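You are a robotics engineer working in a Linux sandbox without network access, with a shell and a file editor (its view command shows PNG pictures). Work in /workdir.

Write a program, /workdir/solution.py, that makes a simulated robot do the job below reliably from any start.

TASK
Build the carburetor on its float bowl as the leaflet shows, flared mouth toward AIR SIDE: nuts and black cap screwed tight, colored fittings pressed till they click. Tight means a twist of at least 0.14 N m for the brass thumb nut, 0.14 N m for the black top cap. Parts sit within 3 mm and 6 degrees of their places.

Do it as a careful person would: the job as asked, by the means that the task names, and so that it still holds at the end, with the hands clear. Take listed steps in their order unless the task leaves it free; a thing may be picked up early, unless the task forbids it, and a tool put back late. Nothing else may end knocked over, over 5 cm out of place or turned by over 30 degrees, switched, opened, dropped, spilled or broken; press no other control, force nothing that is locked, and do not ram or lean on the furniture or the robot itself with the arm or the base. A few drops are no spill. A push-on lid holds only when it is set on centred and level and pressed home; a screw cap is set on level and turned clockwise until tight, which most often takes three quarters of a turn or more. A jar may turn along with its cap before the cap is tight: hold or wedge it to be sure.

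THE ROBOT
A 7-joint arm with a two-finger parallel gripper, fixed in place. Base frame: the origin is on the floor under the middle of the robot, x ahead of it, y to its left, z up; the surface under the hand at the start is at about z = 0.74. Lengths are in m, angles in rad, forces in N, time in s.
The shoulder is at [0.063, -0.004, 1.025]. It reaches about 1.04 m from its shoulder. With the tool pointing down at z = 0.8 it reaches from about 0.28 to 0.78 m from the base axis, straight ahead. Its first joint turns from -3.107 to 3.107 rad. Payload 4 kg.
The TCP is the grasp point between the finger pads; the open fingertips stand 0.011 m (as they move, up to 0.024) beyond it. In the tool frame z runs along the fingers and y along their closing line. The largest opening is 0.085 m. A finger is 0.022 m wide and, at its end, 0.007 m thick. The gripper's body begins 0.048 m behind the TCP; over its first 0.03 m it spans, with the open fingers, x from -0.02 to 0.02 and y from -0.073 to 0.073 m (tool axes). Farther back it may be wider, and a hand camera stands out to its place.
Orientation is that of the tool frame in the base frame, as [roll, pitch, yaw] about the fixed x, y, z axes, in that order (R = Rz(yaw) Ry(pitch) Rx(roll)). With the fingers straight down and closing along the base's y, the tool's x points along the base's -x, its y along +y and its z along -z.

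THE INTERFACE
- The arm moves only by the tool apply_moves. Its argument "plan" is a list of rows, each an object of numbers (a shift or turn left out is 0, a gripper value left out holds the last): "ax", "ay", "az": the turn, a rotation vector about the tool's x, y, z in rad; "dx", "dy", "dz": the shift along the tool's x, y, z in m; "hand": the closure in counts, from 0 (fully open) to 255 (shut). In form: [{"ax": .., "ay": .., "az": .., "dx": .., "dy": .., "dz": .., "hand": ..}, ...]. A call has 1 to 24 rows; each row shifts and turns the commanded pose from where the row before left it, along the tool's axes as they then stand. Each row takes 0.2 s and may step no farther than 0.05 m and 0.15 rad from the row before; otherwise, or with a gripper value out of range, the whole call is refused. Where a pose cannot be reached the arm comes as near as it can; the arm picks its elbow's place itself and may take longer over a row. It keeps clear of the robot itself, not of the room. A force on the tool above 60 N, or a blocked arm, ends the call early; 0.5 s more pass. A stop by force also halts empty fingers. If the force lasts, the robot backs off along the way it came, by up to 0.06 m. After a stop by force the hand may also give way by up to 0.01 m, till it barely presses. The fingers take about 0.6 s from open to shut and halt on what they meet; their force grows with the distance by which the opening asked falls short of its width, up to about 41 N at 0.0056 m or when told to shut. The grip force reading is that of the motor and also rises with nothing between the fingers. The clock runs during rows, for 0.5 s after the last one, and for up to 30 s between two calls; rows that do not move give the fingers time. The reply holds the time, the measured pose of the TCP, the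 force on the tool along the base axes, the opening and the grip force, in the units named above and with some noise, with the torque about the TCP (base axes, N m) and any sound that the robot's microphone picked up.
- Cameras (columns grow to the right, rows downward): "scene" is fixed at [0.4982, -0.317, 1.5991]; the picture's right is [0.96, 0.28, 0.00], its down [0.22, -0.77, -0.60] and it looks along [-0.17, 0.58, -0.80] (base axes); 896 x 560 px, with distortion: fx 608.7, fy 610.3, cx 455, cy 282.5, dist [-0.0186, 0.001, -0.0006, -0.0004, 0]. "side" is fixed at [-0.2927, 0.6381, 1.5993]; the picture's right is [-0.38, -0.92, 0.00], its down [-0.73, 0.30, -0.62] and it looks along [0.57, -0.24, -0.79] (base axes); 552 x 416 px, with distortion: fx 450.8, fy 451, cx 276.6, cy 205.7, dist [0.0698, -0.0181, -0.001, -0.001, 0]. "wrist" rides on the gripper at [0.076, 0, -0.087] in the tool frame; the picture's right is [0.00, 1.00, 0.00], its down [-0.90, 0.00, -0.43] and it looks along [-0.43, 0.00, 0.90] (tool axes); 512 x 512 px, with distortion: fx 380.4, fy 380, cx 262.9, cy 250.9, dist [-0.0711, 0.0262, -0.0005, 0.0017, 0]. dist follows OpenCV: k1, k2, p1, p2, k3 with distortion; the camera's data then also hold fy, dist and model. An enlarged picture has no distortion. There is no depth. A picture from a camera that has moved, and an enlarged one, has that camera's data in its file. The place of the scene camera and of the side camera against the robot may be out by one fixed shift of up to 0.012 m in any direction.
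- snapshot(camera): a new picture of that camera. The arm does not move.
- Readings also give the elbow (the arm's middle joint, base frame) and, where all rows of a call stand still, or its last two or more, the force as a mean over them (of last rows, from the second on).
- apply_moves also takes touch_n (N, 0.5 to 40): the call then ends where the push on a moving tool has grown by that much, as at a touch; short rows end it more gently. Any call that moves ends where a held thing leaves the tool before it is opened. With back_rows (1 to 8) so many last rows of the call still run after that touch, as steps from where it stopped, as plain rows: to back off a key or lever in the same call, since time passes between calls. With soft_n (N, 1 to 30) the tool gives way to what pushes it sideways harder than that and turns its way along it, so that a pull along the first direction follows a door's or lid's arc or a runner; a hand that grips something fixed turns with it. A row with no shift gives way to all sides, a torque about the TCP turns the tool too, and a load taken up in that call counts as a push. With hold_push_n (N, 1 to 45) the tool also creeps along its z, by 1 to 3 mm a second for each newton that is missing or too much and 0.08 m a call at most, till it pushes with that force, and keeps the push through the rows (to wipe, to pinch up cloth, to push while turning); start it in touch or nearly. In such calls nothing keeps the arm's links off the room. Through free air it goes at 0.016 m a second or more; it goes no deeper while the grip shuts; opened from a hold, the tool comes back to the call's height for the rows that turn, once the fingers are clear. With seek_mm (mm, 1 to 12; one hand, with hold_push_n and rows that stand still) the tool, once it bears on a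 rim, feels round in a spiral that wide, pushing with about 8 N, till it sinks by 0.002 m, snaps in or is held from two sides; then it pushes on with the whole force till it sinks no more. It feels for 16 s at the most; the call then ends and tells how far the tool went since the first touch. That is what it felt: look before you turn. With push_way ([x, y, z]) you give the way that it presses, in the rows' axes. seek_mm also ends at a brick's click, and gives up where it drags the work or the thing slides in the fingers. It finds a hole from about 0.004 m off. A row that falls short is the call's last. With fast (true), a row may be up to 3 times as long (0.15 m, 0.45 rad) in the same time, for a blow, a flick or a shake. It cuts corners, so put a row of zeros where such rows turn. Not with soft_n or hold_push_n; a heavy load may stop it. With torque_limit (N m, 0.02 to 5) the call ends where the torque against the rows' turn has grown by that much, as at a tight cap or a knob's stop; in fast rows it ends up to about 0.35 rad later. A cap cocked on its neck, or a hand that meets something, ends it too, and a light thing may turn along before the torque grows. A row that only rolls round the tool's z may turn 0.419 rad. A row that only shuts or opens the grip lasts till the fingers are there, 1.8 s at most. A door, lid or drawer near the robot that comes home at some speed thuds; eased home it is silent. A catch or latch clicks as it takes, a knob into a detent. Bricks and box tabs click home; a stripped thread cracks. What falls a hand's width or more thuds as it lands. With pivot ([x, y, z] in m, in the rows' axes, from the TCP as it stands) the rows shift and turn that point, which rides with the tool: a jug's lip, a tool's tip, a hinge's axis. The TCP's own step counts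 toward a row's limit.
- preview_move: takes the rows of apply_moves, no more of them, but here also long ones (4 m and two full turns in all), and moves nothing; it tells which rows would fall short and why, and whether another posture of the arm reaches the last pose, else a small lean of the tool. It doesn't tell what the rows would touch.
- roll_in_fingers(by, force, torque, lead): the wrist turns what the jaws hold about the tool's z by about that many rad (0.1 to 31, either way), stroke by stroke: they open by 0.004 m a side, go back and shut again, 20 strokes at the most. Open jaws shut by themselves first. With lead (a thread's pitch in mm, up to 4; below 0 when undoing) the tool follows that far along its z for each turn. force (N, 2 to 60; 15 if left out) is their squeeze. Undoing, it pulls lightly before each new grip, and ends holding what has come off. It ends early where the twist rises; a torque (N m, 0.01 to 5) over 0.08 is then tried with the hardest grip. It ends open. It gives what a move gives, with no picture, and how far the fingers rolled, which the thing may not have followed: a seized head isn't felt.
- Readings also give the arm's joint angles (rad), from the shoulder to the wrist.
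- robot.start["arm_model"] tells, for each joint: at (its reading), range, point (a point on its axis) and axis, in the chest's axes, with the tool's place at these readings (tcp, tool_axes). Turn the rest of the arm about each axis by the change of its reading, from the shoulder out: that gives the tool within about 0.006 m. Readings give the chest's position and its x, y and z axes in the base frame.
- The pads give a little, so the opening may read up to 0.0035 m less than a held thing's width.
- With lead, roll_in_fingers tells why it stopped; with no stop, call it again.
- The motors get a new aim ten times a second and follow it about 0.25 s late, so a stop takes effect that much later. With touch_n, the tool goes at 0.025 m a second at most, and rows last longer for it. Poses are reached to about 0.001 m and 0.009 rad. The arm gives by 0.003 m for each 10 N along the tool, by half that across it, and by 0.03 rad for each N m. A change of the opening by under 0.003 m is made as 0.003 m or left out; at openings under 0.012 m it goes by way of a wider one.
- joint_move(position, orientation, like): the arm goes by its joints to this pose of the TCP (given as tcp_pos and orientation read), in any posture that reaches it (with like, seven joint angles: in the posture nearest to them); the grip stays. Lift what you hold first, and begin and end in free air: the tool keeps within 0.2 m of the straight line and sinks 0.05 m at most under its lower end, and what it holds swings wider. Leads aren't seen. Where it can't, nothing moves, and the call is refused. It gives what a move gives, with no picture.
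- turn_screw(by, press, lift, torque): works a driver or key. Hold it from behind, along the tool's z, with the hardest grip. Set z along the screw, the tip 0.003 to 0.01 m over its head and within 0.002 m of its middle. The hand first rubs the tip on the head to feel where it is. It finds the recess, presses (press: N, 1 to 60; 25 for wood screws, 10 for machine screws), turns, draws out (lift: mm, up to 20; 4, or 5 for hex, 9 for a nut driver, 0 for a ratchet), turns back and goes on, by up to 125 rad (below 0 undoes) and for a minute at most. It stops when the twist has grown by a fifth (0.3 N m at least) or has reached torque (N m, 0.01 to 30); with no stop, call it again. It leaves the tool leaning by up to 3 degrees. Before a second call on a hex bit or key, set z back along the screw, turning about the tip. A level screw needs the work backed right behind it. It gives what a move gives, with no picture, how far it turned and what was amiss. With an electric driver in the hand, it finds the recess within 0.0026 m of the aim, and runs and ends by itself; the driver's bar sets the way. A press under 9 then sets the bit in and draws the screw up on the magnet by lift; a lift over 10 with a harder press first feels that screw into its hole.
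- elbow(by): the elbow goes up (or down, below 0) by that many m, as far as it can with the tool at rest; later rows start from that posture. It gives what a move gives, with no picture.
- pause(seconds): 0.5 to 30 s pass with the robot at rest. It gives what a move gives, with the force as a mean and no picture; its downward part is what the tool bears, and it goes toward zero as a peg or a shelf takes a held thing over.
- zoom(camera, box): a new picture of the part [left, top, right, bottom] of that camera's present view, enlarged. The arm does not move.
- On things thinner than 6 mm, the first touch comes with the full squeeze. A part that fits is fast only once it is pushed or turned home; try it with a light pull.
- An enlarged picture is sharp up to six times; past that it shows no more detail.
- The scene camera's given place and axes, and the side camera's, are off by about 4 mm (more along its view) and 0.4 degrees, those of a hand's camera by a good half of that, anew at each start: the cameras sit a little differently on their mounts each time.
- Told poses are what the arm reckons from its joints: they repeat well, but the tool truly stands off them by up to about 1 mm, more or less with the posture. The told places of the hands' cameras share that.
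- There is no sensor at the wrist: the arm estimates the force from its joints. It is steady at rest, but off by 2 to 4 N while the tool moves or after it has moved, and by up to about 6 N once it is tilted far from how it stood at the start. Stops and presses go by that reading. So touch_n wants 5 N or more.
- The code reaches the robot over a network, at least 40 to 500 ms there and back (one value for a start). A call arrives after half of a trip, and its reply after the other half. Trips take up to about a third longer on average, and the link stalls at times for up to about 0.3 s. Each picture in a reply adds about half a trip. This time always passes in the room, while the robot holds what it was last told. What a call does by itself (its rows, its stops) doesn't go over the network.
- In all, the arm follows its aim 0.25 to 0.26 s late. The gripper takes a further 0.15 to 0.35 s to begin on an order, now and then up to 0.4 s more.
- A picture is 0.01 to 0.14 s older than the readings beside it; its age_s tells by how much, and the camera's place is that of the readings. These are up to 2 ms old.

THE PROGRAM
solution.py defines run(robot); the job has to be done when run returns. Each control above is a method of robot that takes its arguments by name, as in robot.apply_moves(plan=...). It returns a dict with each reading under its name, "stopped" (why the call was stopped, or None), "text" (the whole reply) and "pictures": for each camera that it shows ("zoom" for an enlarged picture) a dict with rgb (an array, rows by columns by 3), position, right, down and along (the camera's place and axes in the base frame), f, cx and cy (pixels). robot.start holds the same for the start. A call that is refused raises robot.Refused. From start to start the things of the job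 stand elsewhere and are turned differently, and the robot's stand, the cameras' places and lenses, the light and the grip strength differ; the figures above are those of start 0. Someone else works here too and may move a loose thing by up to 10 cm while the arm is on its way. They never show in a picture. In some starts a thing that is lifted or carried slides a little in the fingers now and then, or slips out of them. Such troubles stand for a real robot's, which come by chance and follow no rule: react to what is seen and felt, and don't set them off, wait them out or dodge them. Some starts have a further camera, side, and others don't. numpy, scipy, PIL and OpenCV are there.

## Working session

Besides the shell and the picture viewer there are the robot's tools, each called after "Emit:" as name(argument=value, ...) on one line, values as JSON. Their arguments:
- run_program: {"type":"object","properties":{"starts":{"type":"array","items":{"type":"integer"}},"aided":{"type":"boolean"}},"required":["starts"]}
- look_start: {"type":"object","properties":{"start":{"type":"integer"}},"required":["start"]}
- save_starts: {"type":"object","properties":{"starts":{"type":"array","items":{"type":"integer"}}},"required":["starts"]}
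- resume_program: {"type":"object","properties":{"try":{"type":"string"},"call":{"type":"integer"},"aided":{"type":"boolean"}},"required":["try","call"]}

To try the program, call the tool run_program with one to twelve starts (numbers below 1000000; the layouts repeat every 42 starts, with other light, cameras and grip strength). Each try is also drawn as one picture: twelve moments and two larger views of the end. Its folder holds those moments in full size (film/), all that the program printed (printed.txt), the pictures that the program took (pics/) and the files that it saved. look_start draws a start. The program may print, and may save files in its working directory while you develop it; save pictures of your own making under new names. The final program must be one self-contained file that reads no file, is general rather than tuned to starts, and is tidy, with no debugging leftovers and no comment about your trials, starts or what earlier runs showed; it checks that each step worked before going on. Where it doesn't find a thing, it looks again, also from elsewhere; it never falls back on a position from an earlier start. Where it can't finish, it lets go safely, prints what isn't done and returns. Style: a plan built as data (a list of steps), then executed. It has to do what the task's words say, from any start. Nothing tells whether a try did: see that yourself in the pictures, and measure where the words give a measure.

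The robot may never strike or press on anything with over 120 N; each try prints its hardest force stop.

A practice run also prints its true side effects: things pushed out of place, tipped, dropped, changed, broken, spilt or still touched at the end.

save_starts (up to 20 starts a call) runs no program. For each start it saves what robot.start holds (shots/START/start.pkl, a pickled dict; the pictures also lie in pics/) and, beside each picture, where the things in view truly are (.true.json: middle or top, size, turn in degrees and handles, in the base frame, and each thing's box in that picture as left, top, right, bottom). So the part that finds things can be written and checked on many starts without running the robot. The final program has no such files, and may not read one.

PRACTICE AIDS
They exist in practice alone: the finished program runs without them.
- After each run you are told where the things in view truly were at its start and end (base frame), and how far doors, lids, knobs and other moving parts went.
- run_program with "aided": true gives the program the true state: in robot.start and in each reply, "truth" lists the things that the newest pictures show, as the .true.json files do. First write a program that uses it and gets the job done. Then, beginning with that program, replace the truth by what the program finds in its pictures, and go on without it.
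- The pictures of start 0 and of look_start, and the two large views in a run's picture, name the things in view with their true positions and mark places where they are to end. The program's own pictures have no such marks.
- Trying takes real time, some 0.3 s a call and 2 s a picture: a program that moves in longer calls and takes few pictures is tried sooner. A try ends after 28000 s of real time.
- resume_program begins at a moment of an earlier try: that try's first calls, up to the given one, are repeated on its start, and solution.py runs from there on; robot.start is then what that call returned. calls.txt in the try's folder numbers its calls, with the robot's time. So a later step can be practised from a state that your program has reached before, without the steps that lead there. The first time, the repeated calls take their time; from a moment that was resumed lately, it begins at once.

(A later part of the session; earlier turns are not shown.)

View /workdir/dev/a.png

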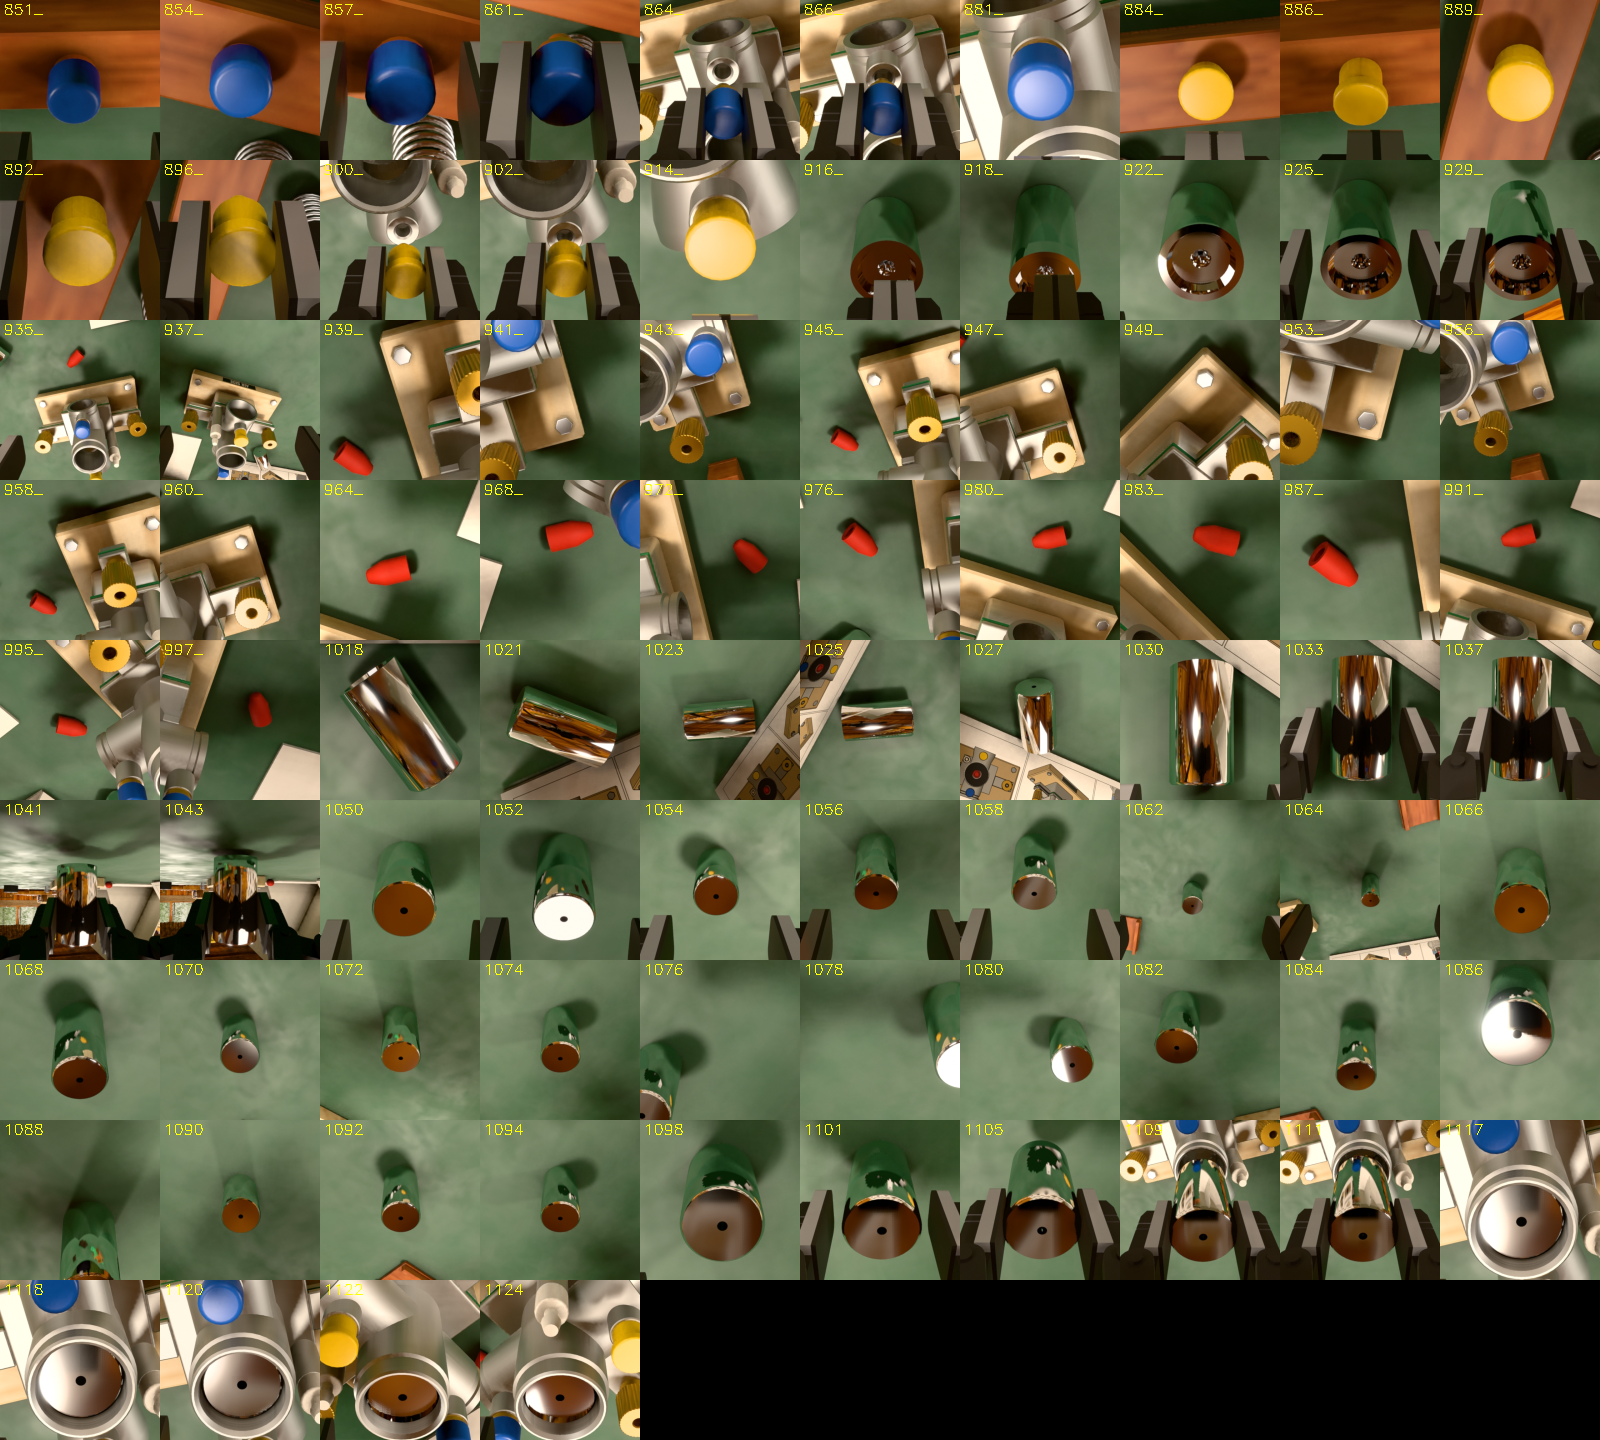

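```bash
cd /workdir; cat dev/src/40_view.py dev/src/50_scene.py
```

```text
# ----------------------------------------------------------------- pictures

class View:
    """A picture without distortion, with its camera's pose and what the hand hides in it."""

    def __init__(self, picture):
        self.rgb, self.focal, self.centre = picture["rgb"], picture["f"], np.array([picture["cx"], picture["cy"]])
        if picture.get("dist") is not None:
            lens = np.array([[self.focal, 0, picture["cx"]], [0, picture["fy"], picture["cy"]], [0, 0, 1]])
            plain = lens.copy()
            plain[1, 1] = self.focal
            self.rgb = cv2.undistort(self.rgb, lens, np.array(picture["dist"], float), None, plain)
        axes = Rotation.from_matrix(np.array([picture["right"], picture["down"], picture["along"]]).T)
        self.told = self.pose = pose(axes.as_matrix(), picture["position"])
        self.size = np.array(self.rgb.shape[1::-1])
        self.blind, self.tone = np.zeros(self.rgb.shape[:2], np.uint8), np.zeros(3)
        if picture.get("dist") is not None:
            self.blind[~self.rgb.any(2) & ~np.pad(np.ones(self.size[::-1] - 40, bool), 20)] = 1

    @cached_property
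    def smooth(self):
        return cv2.GaussianBlur(self.rgb.astype(np.float32), (0, 0), 0.7)

    @cached_property
    def tint(self):
        """Redness, blueness and lightness of each pixel."""
        red, green, blue = np.log(self.smooth + 10).transpose(2, 0, 1)
        return np.dstack([red - green, blue - green, green])

    @cached_property
    def colours(self):
        """Which pixels can be of which colour, judged against the table's tone."""
        red, blue, light = (self.tint - self.tone).transpose(2, 0, 1)
        mint = (red - 0.3 * light < -0.3) & (blue < 0.1)
        table = (red < 0.1) & (blue < 0.2) & ~mint
        return {"table": table, "mint": mint, "blue": blue > 0.3, "red": (red > 0.95) & (blue > -0.75),
                "teak": (red < 1.05) & (red + 0.15 * np.minimum(blue, 0) > 0.46),
                "brass": (red - 0.1 * np.minimum(blue + 0.3, 0) > 0.15) & (red + 0.1 * blue < 0.48)
                & (blue + 0.3 * (0.5 - light) < -0.05) & (light > -1.1),
                "wood": (red > 0.24) & (red < 0.5) & (blue < 0.08) & (light > -1.1),
                "steel": (red > 0.08) & (red < 0.36) & (blue > -0.15) & (blue < 0.3) & (light > -1),
                "black": (red > 0.08) & (red < 0.55) & (blue + 0.5 * light > -1.7) & (blue < 0.3) & (light < -0.05)
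                & ((blue > -0.1) | (light < -1)),
                "wire": (red > 0.06) & (red < 0.33) & (blue > -0.05) & (blue < 0.3),
                "dusk": red > 0.12, "no paper": table | (red > 0.6) & (light > -0.8)}

    def patch(self, point, radius, count):
        """The part of the picture within radius of a point, count pixels across."""
        part, at = copy(self), self.pixels(point)
        for cached in ("smooth", "tint", "colours"):
            part.__dict__.pop(cached, None)
        scale = count / (2 * radius * self.focal / self.depth(point))
        warp = np.c_[scale * np.eye(2), count / 2 - scale * at]
        rgb = cv2.GaussianBlur(self.rgb, (0, 0), 0.35 / scale) if scale < 0.6 else self.rgb
        part.rgb = cv2.warpAffine(rgb, warp, (count, count), borderMode=cv2.BORDER_REPLICATE)
        part.blind = cv2.warpAffine(self.blind, warp, (count, count), flags=cv2.INTER_NEAREST, borderValue=1)
        part.focal, part.centre, part.size = scale * self.focal, warp @ (*self.centre, 1), np.array([count, count])
        return part

    def depth(self, points):
        return (points - self.pose[:3, 3]) @ self.pose[:3, 2]

    def pixels(self, points):
        seen = put(inv(self.pose), points)
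        return self.focal * seen[..., :2] / np.maximum(seen[..., 2:], 0.005) + self.centre

    def ground(self, pixels, z):
        """Where the rays of these pixels meet the level z."""
        pixels = np.asarray(pixels, float)
        rays = np.concatenate([(pixels - self.centre) / self.focal, np.ones_like(pixels[..., :1])], -1) @ self.pose[:3, :3].T
        return self.pose[:3, 3] + rays * (z - self.pose[2, 3]) / np.minimum(rays[..., 2:], -1e-3)

    def sample(self, layer, pixels, outside=0):
        spot = np.round(pixels).astype(int)
        inside = ((spot >= 2) & (spot < self.size - 2)).all(-1)
        spot = np.clip(spot, 0, self.size - 1)
        return np.where(inside, layer[spot[..., 1], spot[..., 0]], outside)

    def draw(self, shape, T):
        """The shape's picture, as the number of each pixel's colour in shape.colours (0: not there)."""
        layer = np.zeros(self.blind.shape, np.uint8)
        seen = put(inv(self.pose) @ T, shape.corners)
        at = np.round(8 * (self.focal * seen[:, :2] / np.maximum(seen[:, 2:], 0.005) + self.centre)).astype(np.int32)
        for piece, number in sorted(shape.pieces, key=lambda entry: -seen[entry[0], 2].min()):
            if seen[piece, 2].min() > 0.005:
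                cv2.fillConvexPoly(layer, cv2.convexHull(at[piece]), number, shift=3)
        return layer

    def edges_near(self, spots, ways, reach):
        """For each model edge: its normal in the picture, the way to the best edge there, and that edge's weight."""
        at = self.pixels(spots)
        along = unit(self.pixels(spots + 1e-4 * ways) - at)
        normal = along[:, ::-1] * (1, -1)
        reach = max(reach * self.focal / np.median(self.depth(spots)), 2.5)
        gap = max(0.5, reach / 16)
        count = int(reach / gap) + 3
        steps = np.arange(-count, count + 1) * gap
        profile = 0
        for side in (-1.5, 0, 1.5):
            where = ((at + side * along)[:, None] + steps[:, None] * normal[:, None]).astype(np.float32)
            profile = profile + cv2.remap(self.smooth, where, None, cv2.INTER_CUBIC, borderMode=cv2.BORDER_REPLICATE) / 3
        slope = norm(profile[:, 2:] - profile[:, :-2]) / (2 * gap)
        before, peak, after = slope[:, :-2], slope[:, 1:-1], slope[:, 2:]
        merit = ((peak >= before) & (peak > after)) * np.minimum(peak, 25) ** 0.7 * np.exp(-1.4 * (steps[2:-2] / reach) ** 2)
        best = np.arange(len(spots)), merit.argmax(1)
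        between_steps = 0.5 * (before - after)[best] / ((before - 2 * peak + after)[best] - 1e-9)
        way = steps[2:-2][best[1]] + gap * np.clip(between_steps, -1, 1)
        return normal, way, (merit[best] > 0) * np.clip((peak[best] - 1.5) / 6, 0, 1)


def crossing(views, pixels, near):
    """The point that the views show at these pixels; where they leave doubt, the one nearest to the given point."""
    A, b = 0.001 * np.eye(3), 0.001 * near
    for view, pixel in zip(views, pixels):
        ray = unit(view.pose[:3, :3] @ np.r_[(pixel - view.centre) / view.focal, 1])
        across = np.eye(3) - np.outer(ray, ray)
        A, b = A + across, b + across @ view.pose[:3, 3]
    return np.linalg.solve(A, b)


def fit(shape, T, views, slack, axes=np.eye(3), screens=(), reaches=(3, 2, 1.5, 1, 0.7, 0.5, 0.5), mount=None):
    """Move a shape till its edges lie on those in the views.

    slack tells how far it may be off along and about the axes (mm, degrees), and screens are
    (shape, pose) pairs that may hide it. A mount (the camera's error as a twist) is improved too.
    In a single view the apparent size is left free, as it tells too little about the distance.
    Returns the pose and the share of the edges that were met.
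    """
    frame = pose(axes, put(T, shape.middle))
    local, move, met = inv(frame) @ T, np.zeros(6), []
    firm = 1 / np.r_[np.maximum(slack, 1e-3) * np.repeat((MM, DEG), 3), np.repeat((3 * MM, 0.3 * DEG), 3), 0.03] ** 2
    for reach in np.array(reaches) * MM:
        A, b, met = np.diag(firm), -firm * np.r_[move, np.zeros(6) if mount is None else mount, 0], []
        for view in views:
            eye = view.pose[:3, 3]
            spots, ways = shape.edges(put(inv(T), eye))
            spots, ways = put(T, spots), ways @ T[:3, :3].T
            shown = view.sample(view.blind, view.pixels(spots), 1) == 0
            for screen, where in screens:
                shown &= ~screen.hides(put(inv(where), spots), put(inv(where), eye))
            if shown.sum() < 8:
                continue
            spots = spots[shown]
            normal, way, weight = view.edges_near(spots, ways[shown], reach)
            seen = put(inv(view.pose), spots)
            pixel = seen[:, 2] / view.focal
            miss, blur = way * pixel, max(0.3 * MM, 0.8 * np.median(pixel))
            pull = np.c_[normal, -(normal * seen[:, :2]).sum(1) / seen[:, 2]]
            push = pull @ view.pose[:3, :3].T @ axes
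            arms = put(inv(frame), spots)
            J = np.c_[push, np.cross(arms, push), -pull, -np.cross(seen, pull), (arms * push).sum(1) * (len(views) == 1)]
            J[:, 6:12] *= mount is not None
            met += list(weight * (abs(miss) < 1.5 * blur))
            weight = weight / (1 + (miss / max(0.3 * reach, 0.6 * blur)) ** 2) * min(1, 40 / len(spots)) / blur ** 2
            A += J.T @ (J * weight[:, None])
            b += J.T @ (weight * miss)
        step = np.linalg.solve(A, b)
        move += step[:6]
        T = frame @ twist(move) @ local
        if mount is not None:
            mount += step[6:12]
            for view in views:
                view.pose = view.told @ twist(mount)
    return T, np.mean(met) if met else 0.0


class Camera:
    """The camera on the hand."""

    def __init__(self, arm):
        self.arm, self.error, self.tone = arm, np.zeros(6), np.zeros(3)
        self.first = View(arm.robot.start["pictures"]["wrist"])
        self.told, self.count = inv(arm.tool) @ self.first.told, 1

    @property
    def mount(self):
        return self.told @ twist(self.error)

    def gaze(self, point, heading, lean, distance):
        """The tool's pose from which the camera looks at a point."""
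        axes = pointing(heading, lean)
        return pose(axes, point - axes @ put(self.mount, distance * Z))

    def look(self, points=None, margin=8 * MM):
        """A picture of the whole view, or an enlarged one round the points."""
        if points is None:
            view = View(self.arm.robot.snapshot(camera="wrist")["pictures"]["wrist"])
        else:
            self.first.pose = self.arm.tool @ self.mount
            at, size = self.first.pixels(points), self.first.size
            side = np.ptp(at, axis=0).max() + 2 * margin * self.first.focal / self.first.depth(points).mean()
            side = int(np.clip(side, size.min() / 6, size.min()))
            left, top = (int(n) for n in np.clip((at.min(0) + at.max(0) - side) / 2, 0, size - side))
            view = View(self.arm.robot.zoom(camera="wrist", box=[left, top, left + side, top + side])["pictures"]["zoom"])
        self.count += 1
        self.told = self.told @ twist(untwist(inv(self.arm.tool @ self.told) @ view.told) / self.count * (self.count < 20))
        view.pose = view.told @ twist(self.error)
        view.tool = self.arm.aim = self.arm.tool = view.told @ inv(self.told)
        view.blind |= view.draw(hand_shape(self.arm.width), view.tool) > 0
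        view.tone = self.tone
        return view


# ---------------------------------------------------------- what stands where

FARTHEST = 1.0
LEDGES = {BOWL: 18, RACK: RACK_TOP, CRADLE: 4}  # the height at which a fallen part lies on them


def grown(mask, pixels):
    size = 2 * max(int(round(pixels)), 1) + 1
    return cv2.dilate(mask.astype(np.uint8), cv2.getStructuringElement(cv2.MORPH_ELLIPSE, (size, size))) > 0


def explained(view, things):
    """The pixels that show these things or the hand."""
    known = view.blind > 0
    for thing in things:
        shape, depth = thing.kind.shape, view.depth(thing.middle)
        beyond_frame = (abs(view.pixels(thing.middle) - view.size / 2) - view.size / 2).max()
        if depth > 0.03 and beyond_frame < 2 * shape.reach * view.focal / depth:
            layer = view.draw(shape, thing.pose)
            known |= grown(layer > 0, max(3 * MM, 0.04 * shape.reach) * view.focal / depth) & np.any(
                [view.colours[colour] for colour in shape.colours if colour in view.colours], axis=0)
            if not any(colour in ("teak", "wood") for colour in shape.colours):
                known |= grown(layer > 0, 2 * MM * view.focal / depth) & ~view.colours["mint"]
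    return known


class Outline:
    """Compares a kind's coloured outline with one spot of a picture."""

    def __init__(self, view, kind, point, play, others):
        self.shape = kind.shape
        radius = 1.15 * self.shape.reach + play
        count = int(np.clip(2 * radius / (0.8 * MM), 64, 160))
        self.view, self.pixel = view.patch(point, radius, count), 2 * radius / count
        self.play = max(int(play / self.pixel), 1)
        self.free = ~explained(self.view, others)
        self.masks = {number + 1: self.view.colours[colour] & self.free
                      for number, colour in enumerate(self.shape.colours) if colour in self.view.colours}

    def match(self, T):
        """How well it matches at best near this pose (0 to 1), the share of it in sight, and the pixel of its middle."""
        def overlap(mask, stencil):
            inner = stencil[self.play:-self.play, self.play:-self.play]
            return cv2.matchTemplate(mask.astype(np.float32), inner.astype(np.float32), cv2.TM_CCORR)

        layer = self.view.draw(self.shape, T)
        if "mirror" in self.shape.colours and abs(T[2, 2]) < 0.5:  # lying, it mirrors the room instead of the table
            layer[layer > 0] = 1 + self.shape.colours.index("dusk")
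        inside = np.isin(layer, list(self.masks))
        rim = grown(inside, max(4 * MM, 0.15 * self.shape.reach) / self.pixel) & (layer == 0)
        hit = sum(overlap(mask, layer == number) for number, mask in self.masks.items())
        sight, whole = overlap(self.free, inside), inside.sum() + 1
        score = hit / (0.7 * sight + 0.3 * whole + overlap(np.any(list(self.masks.values()), axis=0), rim))
        row, column = np.unravel_index(score.argmax(), score.shape)
        return score[row, column], sight[row, column] / whole, self.view.pixels(put(T, self.shape.middle)) + (column, row) - self.play

    def centroid(self):
        """The pixel in the middle of all that has the kind's colours."""
        return np.vstack([self.view.size / 2, np.argwhere(np.any(list(self.masks.values()), axis=0))[:, ::-1]]).mean(0)

    def settle(self, T):
        """The score and the pose of the best match, with the thing shifted on its level."""
        score, _, pixel = self.match(T)
        middle = put(T, self.shape.middle)
        return score, shift(self.view.ground(pixel, middle[2]) - middle) @ T


def swung(T, shape, angle):
    """The pose turned about the upright through the shape's middle."""
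    return about(put(T, shape.middle), Z, angle) @ T


def perches(thing, views, others):
    """The poses that match the views best, of all that a thing can have when it leans or lies on something."""
    kind, middle, random = thing.kind, thing.middle, np.random.default_rng(0)
    for play in (25 * MM, 15 * MM, 10 * MM):
        outlines = [Outline(view, kind, middle, play, others) for view in views]
        middle = crossing([outline.view for outline in outlines], [outline.centroid() for outline in outlines], middle)
    turns = Rotation.random(600 if kind.sides else 150, random).as_matrix()
    for play, keep, spread in ((20 * MM, 12, 12), (10 * MM, 8, 6), (8 * MM, 4, 3), (6 * MM, 4, 0)):
        outlines, found = [Outline(view, kind, middle, play, others) for view in views], []
        for R in turns:
            scores, _, pixels = zip(*(outline.match(pose(R, middle - R @ kind.shape.middle)) for outline in outlines))
            point = crossing([outline.view for outline in outlines], pixels, middle)
            miss = max(norm(outline.view.pixels(point) - pixel) * outline.pixel for outline, pixel in zip(outlines, pixels))
            found.append((np.mean(scores) / (1 + (2 * miss / play) ** 2), R, point))
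        found = sorted(found, key=lambda entry: -entry[0])[:keep]
        middle = found[0][2]
        turns = [spin(random.normal(size=3), spread * DEG * bool(k)) @ R for _, R, _ in found for k in range(12)]
    return [pose(R, point - R @ kind.shape.middle) for _, R, point in found]


class Scene:
    """The table, which lies at or near the given point, the things known on it, and points on whatever else stands there."""

    def __init__(self, near):
        self.near, self.table, self.things, self.fallen = near, 0.74, [], set()
        self.top, self.clutter = np.zeros((0, 3)), np.zeros((0, 3))

    def the(self, kind):
        return next((thing for thing in self.things if thing.kind is kind), None)

    def others(self, thing):
        return [other for other in self.things if other is not thing]

    def loose_at(self, thing):
        """The loose things that this one may have been taken for."""
        return [other for other in self.things if other.loose and norm((other.middle - thing.middle)[:2]) < 12 * MM
                and (other.kind is GASKET) == (thing.kind is GASKET)]

    def enter(self, thing):
        """Add a thing, in place of any loose one that was thought to be there."""
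        self.things = [other for other in self.things if other not in self.loose_at(thing)] + [thing]

    @contextmanager
    def supposing(self, thing):
        things = self.things
        self.enter(thing)
        try:
            yield
        finally:
            self.things = things

    def hole(self, number):
        rack = self.the(RACK)
        return put(rack.pose, np.array([RACK_HOLES[number], 0, RACK_TOP]) * MM)

    def on_table(self, points, margin=0.0):
        planes = ConvexHull(self.top[:, :2]).equations
        return (points[..., :2] @ planes[:, :2].T + planes[:, 2]).max(-1) < -margin

    def find_table(self, views):
        """Take the nearest green patch of the table's level for its top; gives the top's tone in these views."""
        cells = grid(np.arange(-1.2, 1.2, 0.02), np.arange(-1.2, 1.2, 0.02), [self.table])
        tints = np.array([[view.sample(view.tint[..., k] * (view.blind == 0), view.pixels(cells)) for view in views]
                          for k in range(3)])
        red, blue, light = tints
        green = (red < -0.04) & (-0.55 < blue) & (blue < 0) & (light > 3.8)
        patches = ndimage.label(ndimage.binary_opening(green.any(0).reshape(120, 120)))[0].ravel()
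        if not patches.any():
            raise Trouble("no table is in sight")
        nearness = np.exp(-(norm((cells - self.near)[:, :2]) / 0.3) ** 2)
        top = patches == 1 + np.bincount(patches, nearness)[1:].argmax()
        self.top = np.unique(np.vstack([self.top, cells[top]]), axis=0)
        return np.median(tints[:, green & top], axis=1)

    def seeds(self, view, kind, others):
        """Pixels amid blobs of the kind's colour that lie on the table, the likeliest first."""
        known = explained(view, others)
        mask = view.colours[kind.colour] & ~known
        if kind is STAND:
            places = grid(*[np.arange(-FARTHEST, FARTHEST, 0.12)] * 2, [self.table + kind.shape.middle[2]])
            found = view.pixels(places[self.on_table(places, -0.05)])
            return found[view.sample(cv2.blur(mask.astype(np.float32), (15, 15)), found) > 0.5]
        pixel = view.depth(view.ground(view.size / 2, self.table)) / view.focal
        own = 1 + kind.shape.colours.index(kind.colour)
        sample = view.patch(view.ground(view.size / 2, self.table), kind.shape.reach * 1.5, 64)
        area = (sample.draw(kind.shape, shift(view.ground(view.size / 2, self.table)) @ kind.rests[0]) == own).mean()
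        area *= (3 * kind.shape.reach / pixel) ** 2
        near, wide = (2 * int(n * kind.shape.reach / pixel) + 1 for n in (0.75, 1.5))
        ground = cv2.blur((view.colours["table"] | known & (view.blind == 0)).astype(np.float32), (wide + 8, wide + 8))
        blobs, seeds = ndimage.label(mask & ~view.colours["table"])[0], []
        apart = (blobs > 0) & (np.bincount(blobs.ravel())[blobs] < near ** 2 * 2)
        for layer in (apart, mask):
            amount = cv2.GaussianBlur(cv2.blur(layer.astype(np.float32), (near, near)), (0, 0), near / 6) * near ** 2
            peaks = (amount == cv2.dilate(amount, np.ones((near, near)))) & (amount > 0.08 * area) & (ground > 0.3)
            found = np.argwhere(peaks)[np.argsort(-np.minimum(amount[peaks] / area, 0.5) - ground[peaks]), ::-1]
            places = view.ground(found, self.table + kind.shape.middle[2])
            found = found[self.on_table(places, -0.02) & (norm(places[:, :2]) < FARTHEST)][:6]
            seeds += [pixel for pixel in found if all(norm(pixel - other) > near / 4 for other in seeds)]
        return seeds

    def poses_at(self, view, pixel, kind):
        """The poses at rest that a thing can have with its middle at this pixel."""
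        poses = []
        for height in (0, CRADLE_TOP) if kind is GASKET else (0, *LEDGES.values()) if kind in self.fallen else (0,):
            for rest in kind.rests:
                middle = view.ground(pixel, self.table + height * MM + put(rest, kind.shape.middle)[2])
                ledge = next((LEDGES[thing.kind] for thing in self.things if thing.kind in LEDGES and thing.covers(middle)), 0)
                if height in (ledge, CRADLE_TOP):
                    poses.append(shift((*middle[:2], self.table + height * MM)) @ rest)
        for number in range(len(RACK_HOLES)) if kind.peg and self.the(RACK) else ():
            T = shift(self.hole(number) - kind.peg * MM * Z)
            head = put(T, kind.shape.middle * 1.4)
            if norm(view.ground(pixel, head[2]) - head) < 20 * MM:
                poses.append(T)
        return poses

    def match_at(self, view, pixel, kind, others):
        """The best pose for each way to rest at this pixel, as things with their scores."""
        shape, found = kind.shape, []
        for T in self.poses_at(view, pixel, kind):
            play = 4 * MM + (0 if kind.peg and T[2, 2] > 0.99 else 0.5 * shape.reach)
            rounds = [np.arange(0, 180 if kind.sides == 2 else 360, 15), (-10, -5, 0, 5, 10), (-3, 0, 3)]
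            for angles in [(0,)] if kind.sides == 0 and abs(T[2, 2]) > 0.99 else rounds:
                outline = Outline(view, kind, put(T, shape.middle), play, others)
                score, T = max((outline.settle(swung(T, shape, angle * DEG)) for angle in angles), key=lambda pair: pair[0])
                play = max(0.4 * play, 3 * MM)
            found.append(Thing(kind, T, score))
        return found

    def spot(self, kind, views, others):
        """Likely places of a thing of this kind, the best first."""
        found, tried = [], []
        seeds = [(view, pixel) for view in views for pixel in self.seeds(view, kind, others)]
        for view, pixel in sorted(seeds, key=lambda seed: norm(seed[1] - seed[0].size * (0.5, 0.4))):
            place = view.ground(pixel, self.table + kind.shape.middle[2])
            if sum(norm(place - earlier) < 0.6 * kind.shape.reach for earlier in tried) < 2:
                tried.append(place)
                found += [thing for thing in self.match_at(view, pixel, kind, others) if thing.score > 0.25]
        found = sorted(found, key=lambda thing: -thing.score)[:20]
        for thing in found:
            thing.score = self.likeness(thing, views, others)
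        return sorted(found, key=lambda thing: -thing.score)

    def likeness(self, thing, views, others):
        """How well the views that show its place agree with a thing (0 to 1)."""
        total, weights = 0, 0.1
        for view in views:
            if view.depth(thing.middle) > 0.05 and (abs(view.pixels(thing.middle) / view.size - 0.5) < 0.5).all():
                score, sight, _ = Outline(view, thing.kind, thing.middle, 3 * MM, others).match(thing.pose)
                total, weights = total + sight ** 2 * score, weights + sight ** 2
        return total / weights

    def find_stand(self, views, steady):
        """A leaflet stand whose edges show in the steady views and which covers no bare table, or None."""
        found = []
        for guess in self.spot(STAND, views, self.things)[:6:2]:
            for aside, angle in ((0, 0), (80, 0), (-80, 0), (0, 15), (0, -15)):
                T, met = fit(STAND.shape, guess.pose @ shift(aside * MM * X) @ turned(Z, angle * DEG), steady,
                             (30, 30, 0, 0, 0, 5), reaches=(30, 30, 20, 20, 10, 10, 5, 3, 2))
                bare = np.concatenate([view.colours["no paper"][(view.draw(STAND.shape, T) > 0) & (view.blind == 0)]
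                                       for view in steady])
                found.append(Thing(STAND, T, met - 10 * bare.sum() / (len(bare) + 1), False))
        return max((stand for stand in found if stand.score > 0.45), key=lambda stand: stand.score, default=None)

    def carve(self, views):
        """Keep as clutter the space over the table that no view shows to be free."""
        cell = 10 * MM
        low, high = self.top.min(0), self.top.max(0)
        axes = np.arange(low[0], high[0], cell), np.arange(low[1], high[1], cell), self.table + np.arange(cell / 2, 0.34, cell)
        points = grid(*axes)
        left = np.flatnonzero(np.repeat(self.on_table(points[::len(axes[2])], 0.02), len(axes[2])))
        for view, doubt in views:
            free = view.colours["table"] & (view.blind == 0)
            for thing in self.things:
                free |= grown(view.draw(thing.kind.shape, thing.pose), doubt * view.focal / max(view.depth(thing.middle), 0.2))
            free = cv2.morphologyEx(free.astype(np.uint8), cv2.MORPH_CLOSE, np.ones((2, 2))) & (view.blind == 0)
            room = view.sample(cv2.distanceTransform(free, cv2.DIST_L2, 3), view.pixels(points[left]))
            left = left[room * view.depth(points[left]) / view.focal < doubt]
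        solid = np.zeros([len(axis) for axis in axes], bool)
        solid.flat[left] = True
        solid = np.logical_and.accumulate(solid, axis=2)
        self.clutter = points[(solid & ~ndimage.binary_erosion(solid)).ravel()]
```

```bash
cd /workdir; cat dev/src/60_planner.py; cat dev/stub.py; cat dev/mk.py
```

```text
# ------------------------------------------------------- grasps and free ways

HOVER, SPARE = 65 * MM, 11 * MM
MARGINS = (5 * MM, 2.5 * MM, 0.8 * MM)
AROUND = np.array([turned(Z, k * 15 * DEG) for k in range(24)])
FLIGHTS = ((0.1, 1), (0.16, 1), (0.16, 0.45), (0.22, 1), (0.22, 0.45), (0.36, 1), (0.36, 0.45))  # height and farthest reach
SIDESTEPS = [shift(far * level(k * 45 * DEG) + up * Z) for far, up, k in product((0.04, 0.09), (0.01, 0.04), range(8))]


def raised(T, height):
    return shift(height * Z) @ T


def backed(T, distance):
    return T @ shift(-distance * Z)


def lowest(shape, T):
    return put(T, shape.corners)[:, 2].min()


class Space:
    """What the hand has to keep clear of."""

    def __init__(self, scene, without=None):
        flat = without and without.kind is GASKET  # to take it off the table, the fingertips have to touch that
        self.floor = scene.table + (-1.5 if flat else 0.8) * MM
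        skins = [put(thing.pose, thing.kind.shape.skin) for thing in scene.others(without)]
        self.points = np.vstack([scene.clutter, *skins]).astype(np.float32)

    def gap(self, T, hand, enough):
        """The least distance between the hand at this pose and the things, up to enough."""
        corners = put(T, hand.corners)
        low, high = (corners.min(0) - enough).astype(np.float32), (corners.max(0) + enough).astype(np.float32)
        near = self.points[self.points[:, 2] > low[2]]
        for k in (0, 1):
            near = near[(near[:, k] > low[k]) & (near[:, k] < high[k])]
        near = put(inv(T), near)
        near = near[((near > hand.corners.min(0) - enough) & (near < hand.corners.max(0) + enough)).all(1)]
        for low, high, _ in hand.blocks if len(near) else ():
            enough = min(enough, norm(np.maximum(np.maximum(low - near, near - high), 0)).min())
        return enough

    def clear(self, poses, hand, margin):
        return all(lowest(hand, T) > self.floor and self.gap(T, hand, margin) >= margin for T in poses)


@dataclass
class Grasp:
    """The tool's pose in a part's frame. Grasps with the same key differ by a turn about a round part's axis only.

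    give: how much narrower the part can get by turning between the shutting fingers.
    """
    pose: np.ndarray
    width: float
    lean: float = 0
    cost: float = 0
    key: tuple = ()
    give: float = 0


@cache
def grasps_of(kind):
    grasps = []
    for rank, grip in enumerate(kind.grips):
        first, last = grip.zone
        stretch = np.linspace(first, last, 41)
        lines = [level(k * 15 * DEG) for k in range(24)] if grip.across is None else [grip.across, -grip.across]
        for lean, height, past in product(range(-180, 180, 15), np.arange(first - 6.5, last + 6, 1.5), (-2.5, -1.2, 0, 2.5, 4, 6)):
            sin, cos = np.sin(lean * DEG), np.cos(lean * DEG)
            if past and abs(sin) < 0.6:
                continue
            behind_tip, aside = (stretch - height) * cos + past, (stretch - height) * sin
            covered = (behind_tip > 1.2) & (behind_tip < 36) & (abs(aside) < 10)
            bite = covered.mean() * (last - first)
            if bite < 0.5 * grip.bite or bite > grip.bite + 12:
                continue
            cost = 1.5 * max(1 - bite / grip.bite, 0) + 0.03 * max(bite - grip.bite, 0) + 0.3 * bool(rank) + 0.6 * bool(grip.at[1])
            cost += 0.5 * max(1 - behind_tip[covered].mean() / grip.depth, 0)
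            if abs(sin) > 0.6:
                cost += 0.02 * abs(stretch[covered].mean() - np.clip(kind.shape.middle[2] / MM, first, last))
            for number, line in enumerate(lines):
                ahead = np.cross(line, Z)
                along = sin * ahead - cos * Z
                point = np.c_[ahead, line, Z] @ (*grip.at, height) * MM + (past * MM - fingertip(grip.width * MM)) * along
                key = (rank, lean, height, past, number if kind.sides == 1 else 0)
                grasps.append(Grasp(pose(np.c_[np.cross(line, along), line, along], point), grip.width * MM, abs(lean), cost, key))
    length = 2 * kind.shape.middle[2]
    for along, line, past in product(AROUND[:, :3, 0], (Z, -Z), (0, 2, 4, 6)) if kind.sides == 0 else ():
        point = length / 2 * Z + (past * MM - fingertip(length)) * along
        tool = pose(np.c_[np.cross(line, along), line, along], point)
        grasps.append(Grasp(tool, length, 90, 1.4 - 0.15 * past, ("ends", past, line[2])))
    return grasps


def squared(thing):
    """The same thing in the frame that suits planning: the upper end up if both are alike, y level if it is round."""
    T, kind = thing.pose, thing.kind
    if kind.reversible and T[2, 2] < -0.3:
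        T = reversed_pose(kind, T)
    if kind.sides == 0 and abs(T[2, 2]) < 0.9:
        side = unit(np.cross(Z, T[:3, 2]))
        T = pose(np.c_[np.cross(side, T[:3, 2]), side, T[:3, 2]], T[:3, 3])
    return T


def reversed_pose(kind, T):
    return T @ shift(2 * kind.shape.middle[2] * Z) @ turned(X, np.pi)


@dataclass
class Place:
    """Poses that would all do for a part; the rest is as in Step, but in m."""
    poses: np.ndarray
    entry: float = 0
    stop: float = 0
    drop: float = 0
    lean: float = 180
    screwed: bool = False
    onto: Thing = None


class Planner:
    def __init__(self, arm, scene):
        self.arm, self.scene = arm, scene

    def seat(self, step):
        onto = self.scene.the(step.onto)
        poses = onto.pose @ shift(np.array(step.seat) * MM) @ AROUND[::24 // (step.kind.sides or 24)]
        return Place(poses, step.entry * MM, step.stop * MM, step.drop * MM, step.lean, step.way == "screw", onto)

    def free_spots(self, thing, reach):
        """Roomy spots on the table at about this reach, the best first."""
        spots = self.scene.top[self.scene.on_table(self.scene.top, 0.06)]
        off = abs(norm((spots - self.arm.shoulder)[:, :2]) - reach)
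        spots, off = spots[off < 0.13], off[off < 0.13]
        room = cKDTree(Space(self.scene, thing).points[:, :2]).query(spots[:, :2])[0]
        order = np.argsort(0.3 * off + 0.03 * norm(spots - thing.middle) - np.minimum(room, 0.11))
        chosen = []
        for spot, free in zip(spots[order], room[order]):
            if free > thing.kind.shape.reach + 0.015 and all(norm(spot - other) > 0.08 for other in chosen):
                chosen.append(np.r_[spot[:2], self.scene.table])
        return chosen[:4]

    def leads_on(self, thing, T, places):
        """Whether a part at this pose could be taken on to one of the places with room to spare."""
        present, thing.pose = thing.pose, T
        onward = self.grasp(thing, places, MARGINS[:1])
        thing.pose = present
        return onward is not None

    def upright_places(self, thing, seat):
        """Places to stand a part up from which it can go to its seat, the best first."""
        kind, rack, places = thing.kind, self.scene.the(RACK), []
        for number in (1, 2, 3) if 0 < kind.peg < 20 else (0,) if kind.peg else ():
            hole = self.scene.hole(number)
            if all(norm((other.middle - hole)[:2]) > 15 * MM for other in self.scene.things if other is not rack):
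                places.append(Place(shift(hole - kind.peg * MM * Z) @ AROUND, kind.peg * MM, drop=0.5 * kind.peg * MM, onto=rack))
        for spot in self.free_spots(thing, 0.52) if UPRIGHT in kind.tilts else ():
            facing = shift(spot) @ turned(Z, self.arm.outward(spot)) @ AROUND @ kind.rests[0]
            places += [Place(facing, drop=MM)] if kind.sides == 0 else [Place(T[None]) for T in facing[::6]]
        return (place for place in places if self.leads_on(thing, place.poses[0], [seat]))

    def lying_places(self, thing, seat):
        """Places to lay a part down from which it can go to its seat or be stood up."""
        rests = [rest for rest in thing.kind.rests if abs(rest[2, 2]) < 0.5]
        for rest, spot, aside in product(rests, self.free_spots(thing, 0.6), (0, -45, 45, -90, 90)):
            T = shift(spot) @ turned(Z, self.arm.outward(spot) + np.pi + aside * DEG - heading_of(rest[:3, 2])) @ rest
            if self.leads_on(thing, T, chain([seat], self.upright_places(thing, seat))):
                yield Place(T @ AROUND if thing.kind.sides == 0 else T[None], drop=5 * MM)

    def next_move(self, thing, step):
        """The grasp and the place for a part's next move toward its seat, or None."""
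        seat = self.seat(step)
        for margins in (MARGINS[:2], MARGINS[2:]):
            for places in ([seat], islice(self.upright_places(thing, seat), 4), islice(self.lying_places(thing, seat), 4)):
                if move := self.grasp(thing, places, margins):
                    return move
            if move := self.pinch(thing, margins[-1]):
                return move
        return None

    def arcs(self, T, width, space, margin, rise=0.0):
        """The free turns of the hand about its own axis here that will do for screwing: the first pose and the angle of each."""
        middle = T @ turned(Z, self.arm.solve(T)[0][0, 6])
        angles = np.arange(-150, 151, 10) * DEG
        hand = releasing_shape(width)
        poses = [middle @ turned(Z, angle) for angle in angles]
        free = [reached and space.clear([P], hand, margin) and self.arm.reaches(raised(P, rise))[0]
                for P, reached in zip(poses, self.arm.reaches(poses))]
        runs = [run for run, in ndimage.find_objects(ndimage.label(free)[0])]
        return [(poses[run.start], np.ptp(angles[run])) for run in runs if np.ptp(angles[run]) > 35 * DEG]

    def delivery(self, place, hold, width, space, margin):
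        """The part's pose at a place for this hold (the tool in the part's frame), and how far over it the hand stays clear."""
        tools = place.poses @ hold
        over = np.array([raised(T, place.entry + 15 * MM) for T in tools])
        cost = self.arm.solve(tools)[1] + self.arm.solve(over)[1] + np.where(tools[:, 2, 2] < -0.3, 0, np.inf)
        hand = releasing_shape(width)
        if place.screwed and np.isfinite(cost.min()):
            arcs = self.arcs(tools[cost.argmin()], width, space, margin, place.entry + 15 * MM)
            return (max(arcs, key=lambda arc: round(arc[1], 2))[0] @ inv(hold), 0) if arcs else None
        for k in np.argsort(cost)[:np.isfinite(cost).sum()]:
            if space.clear([raised(tools[k], place.drop), over[k], backed(over[k], 30 * MM)], hand, margin):
                height = place.drop
                while height > 0 and space.clear([raised(tools[k], max(height - MM, 0))], hand, min(margin, 1.5 * MM)):
                    height = max(height - MM, 0)
                return place.poses[k], height
        return None

    def fingertips_on(self, part):
        """The tool's pose at which the shut fingers stand on top of a part, with most room round them."""
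        space, top = Space(self.scene, part), put(part.pose, part.kind.shape.top * Z)
        tools = np.array([pose(pointing(heading), top + fingertip(0) * Z) @ shift(aside * MM * Y)
                          for heading, aside in product(np.arange(0, 360, 15) * DEG, (0, -3, 3))])
        room = np.array([space.gap(raised(T, -2 * MM), hand_shape(0), 4 * MM) for T in tools])
        cost = self.arm.solve(tools)[1] + 0.1 * between(tools[:, :3, 0], self.arm.tool[:3, 0])
        cost += (0.4 * norm(tools[:, :2, 3] - top[:2]) - room) / MM
        return tools[cost.argmin()]

    def way_out(self, thing, T):
        """The tool's poses that take a gripped part off its rest."""
        racked = thing.kind.peg and thing.pose[2, 2] > 0.9
        up = raised(T, (thing.kind.peg * bool(racked) + 10) * MM)
        return [up, backed(up, 35 * MM)]

    def grasp(self, thing, places, margins=MARGINS):
        """The best grasp with which a part can be taken and brought to one of the places, and that place; or None."""
        frames = [squared(thing)]
        if thing.kind.reversible and abs(frames[0][2, 2]) < 0.3:
            frames.append(squared(Thing(thing.kind, reversed_pose(thing.kind, frames[0]))))
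        options = [(frame, grasp) for frame in frames for grasp in grasps_of(thing.kind)]
        tools = np.array([frame @ grasp.pose for frame, grasp in options])
        kept = np.flatnonzero((tools[:, 2, 2] < -0.4) & (abs(tools[:, 2, 1]) < 0.72))
        if not len(kept):
            return None
        tools, lean = tools[kept], np.arccos(-tools[kept, 2, 2].clip(-1, 1))
        cost = np.array([options[k][1].cost for k in kept]) + 0.5 * lean ** 2 + 0.3 * (lean > 0.1) + 2.5 * abs(tools[:, 2, 1])
        cost += self.arm.solve(tools)[1]
        cost[~self.arm.reaches(tools @ shift(-HOVER * Z))] = np.inf
        around, without = Space(self.scene), Space(self.scene, thing)
        for width in {grasp.width for _, grasp in options}:
            tips = np.vstack([hand_shape(width).corners, hand_shape(width + SPARE).corners])
            low = (tools[:, 2, :3] @ tips.T).min(1) + tools[:, 2, 3] < without.floor
            cost[low & np.array([options[k][1].width == width for k in kept])] = np.inf

        @cache
        def takes(k, margin):
            width = options[kept[k]][1].width
            out, hand = self.way_out(thing, tools[k]), hand_shape(width + SPARE)
            return (without.clear([backed(tools[k], back * HOVER) for back in (0, 0.25, 0.6, 1)] + out, hand, margin)
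                    and without.clear([tools[k]], hand_shape(width), 0.8 * MM)
                    and around.gap(tools[k], hand, MM) > 0.8 * MM and self.arm.reaches(out).all())

        order = np.argsort(cost)[:np.isfinite(cost).sum()]
        for place in places if any(takes(k, margins[-1]) for k in order) else ():
            for margin in margins:
                delivered = {}
                for k in order:
                    frame, grasp = options[kept[k]]
                    if grasp.lean > place.lean or delivered.get(grasp.key) is False or not takes(k, margin):
                        continue
                    delivered[grasp.key] = self.delivery(place, grasp.pose, grasp.width, without, min(margin, 2 * MM)) is not None
                    if delivered[grasp.key]:
                        thing.pose = frame
                        return grasp, place
        return None

    def pinch(self, thing, margin):
        """Any grasp that will lift a hemmed-in part off the table, and a place for it in the open; or None."""
        around, without, table = Space(self.scene), Space(self.scene, thing), self.scene.table
        middle, corners, narrowest = thing.middle, thing.corners, thing.kind.grips[0].width * MM
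        if corners[:, 2].min() > table + 3 * MM or norm((without.points - middle)[:, :2]).min() > 0.07:
            return None
        grasps = []
        for heading, lean, roll, aside in product(range(0, 360, 15), (0, -15, 15, -30, 30), (0, -10, 10), (0, -4, 4, -8, 8)):
            axes = pointing(heading * DEG, lean * DEG) @ spin(X, roll * DEG)
            span = (corners - middle) @ axes[:, 1]
            width = round(np.ptp(span), 3)
            if width + SPARE > WIDEST:
                continue
            tools = (pose(axes, middle + axes @ (aside * MM, span.min() + width / 2, past * MM - fingertip(width)))
                     for past in (5, 3, 1))
            for T in islice((T for T in tools if lowest(hand_shape(width + SPARE), T) > table + 1.5 * MM), 1):
                cost = 0.1 * abs(aside) + 0.01 * abs(lean) + 0.03 * abs(roll) + 0.05 * (T[2, 3] - table) / MM
                grasps.append(Grasp(inv(thing.pose) @ T, width, cost=cost, give=max(width - narrowest, 0)))
        turns = np.array([swung(thing.pose, thing.kind.shape, k * 15 * DEG) for k in range(24)])
        places = [Place(shift((spot - middle) * (1, 1, 0)) @ turns, drop=MM) for spot in self.free_spots(thing, 0.55)]
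        for room, grasp in product((2 * margin, margin), sorted(grasps, key=lambda grasp: grasp.cost)):
            T, hand = thing.pose @ grasp.pose, hand_shape(grasp.width + SPARE)
            way = [backed(T, back * HOVER) for back in (0, 0.25, 0.6, 1)] + self.way_out(thing, T)
            if without.clear(way, hand, room) and around.clear([T], hand, 0.8 * MM) and self.arm.reaches(way).all():
                for place in places:
                    if self.delivery(place, grasp.pose, grasp.width, without, 2 * MM):
                        return grasp, place
        return None

    def route(self, goal, hand, held, hold):
        """Poses to go by, joint by joint, so as to come to the goal without touching anything."""
        arm, space = self.arm, Space(self.scene, held)
        moving = [(hand, np.eye(4))] + ([(held.kind.shape.boxed, inv(hold))] if held else [])
        ends = [min(space.gap(T @ at, shape, 0.03) for shape, at in moving) for T in (arm.aim, goal)]

        def over_table(T):
            return min(lowest(shape, T @ at) for shape, at in moving) - self.scene.table

        def lifted(T, height, radius):
            T = raised(T, max(height - over_table(T), 0))
            inward = -level(arm.outward(T[:3, 3]))
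            T = shift(inward * max(norm((T[:3, 3] - arm.shoulder)[:2]) - radius, 0)) @ T
            return next((P for P in (shift(inward * k * 0.02) @ T for k in range(20)) if arm.reaches(P)[0]), T)

        def passes(T, margin):
            near = [0.6 * gap + 0.15 * norm((T - end)[:3, 3]) for gap, end in zip(ends, (arm.aim, goal))]
            return all(space.clear([T @ at], shape, min(margin, *near)) for shape, at in moving)

        def apart(T, other):
            return [T] if norm((T - other)[:3, 3]) > 5 * MM else []

        def ways(start, end):
            short = norm((end - start)[:2, 3]) < 0.1 or min(over_table(start), over_table(end)) > 0.09
            middles = [[]] * int(short) + [apart(lifted(start, *how), start) + apart(lifted(end, *how), end) for how in FLIGHTS]
            return [apart(start, arm.aim) + middle + apart(end, goal) + [goal] for middle in middles]

        plain = product((0.02, 0.008, 0.002), ways(arm.aim, goal))
        detours = ((margin, way) for margin, aside in product((0.008, 0.002), SIDESTEPS)
                   for way in ways(aside @ arm.aim, goal) + ways(arm.aim, aside @ goal))
        for margin, way in chain(plain, detours):
            if arm.reaches(way).all() and all(passes(T, margin) for T in arm.swing(way)):
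                return way
        raise Trouble("no free way for the hand")
"offline Builder from a saved state"
exec(open('/workdir/dev/rl.py').read())
class Robot:
    class Refused(Exception): pass
    def __init__(s, start): s.start = start
def load(run, name):
    st = pickle.loads(zlib.decompress(open(sorted(glob.glob('/workdir/runs/%s*' % run))[0] + '/' + name + '.state', 'rb').read()))
    b = Builder(Robot(st['start'])); b.scene.things = [Thing(KN[k], *r) for k, *r in st['things']]
    vars(b.scene).update(st['scene']); vars(b.camera).update(st['cam']); vars(b.arm).update(st['arm']); vars(b).update(st['own'])
    b.held = None if st.get('held') is None else b.scene.things[st['held']]
    return b
def goto(b, T):
    b.arm.aim = b.arm.tool = T; b.arm.joints = b.arm.solve(T)[0][0]
"mk.py [-r RUN STEP] [-l LAST] [-x extra.py]"
import sys,glob,base64,pickle,zlib
a=sys.argv[1:]; src=''.join(open(f).read() for f in sorted(glob.glob('/workdir/dev/src/*.py')))
state,first,last='',0,99
if '-r' in a:
    i=a.index('-r'); run=glob.glob('/workdir/runs/%s*'%a[i+1])[0]; first=int(a[i+2]) if a[i+2].isdigit() else 0; raw=open(run+('/step%02d.state'%first if a[i+2].isdigit() else '/%s.state'%a[i+2]),'rb').read(); state=base64.b64encode(raw).decode()
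    print(run,'call',pickle.loads(zlib.decompress(raw))['n'])
if '-l' in a: last=int(a[a.index('-l')+1])
extra=open(a[a.index('-x')+1]).read() if '-x' in a else ''
open('/workdir/solution.py','w').write(src+'\n'+extra+open('/workdir/dev/dbg.py').read()+'SKIP = [%s]\n'%(a[a.index('-s')+1] if '-s' in a else '')+'FIRST, LAST, STATE = %d, %d, %r\n'%(first,last,state))
```

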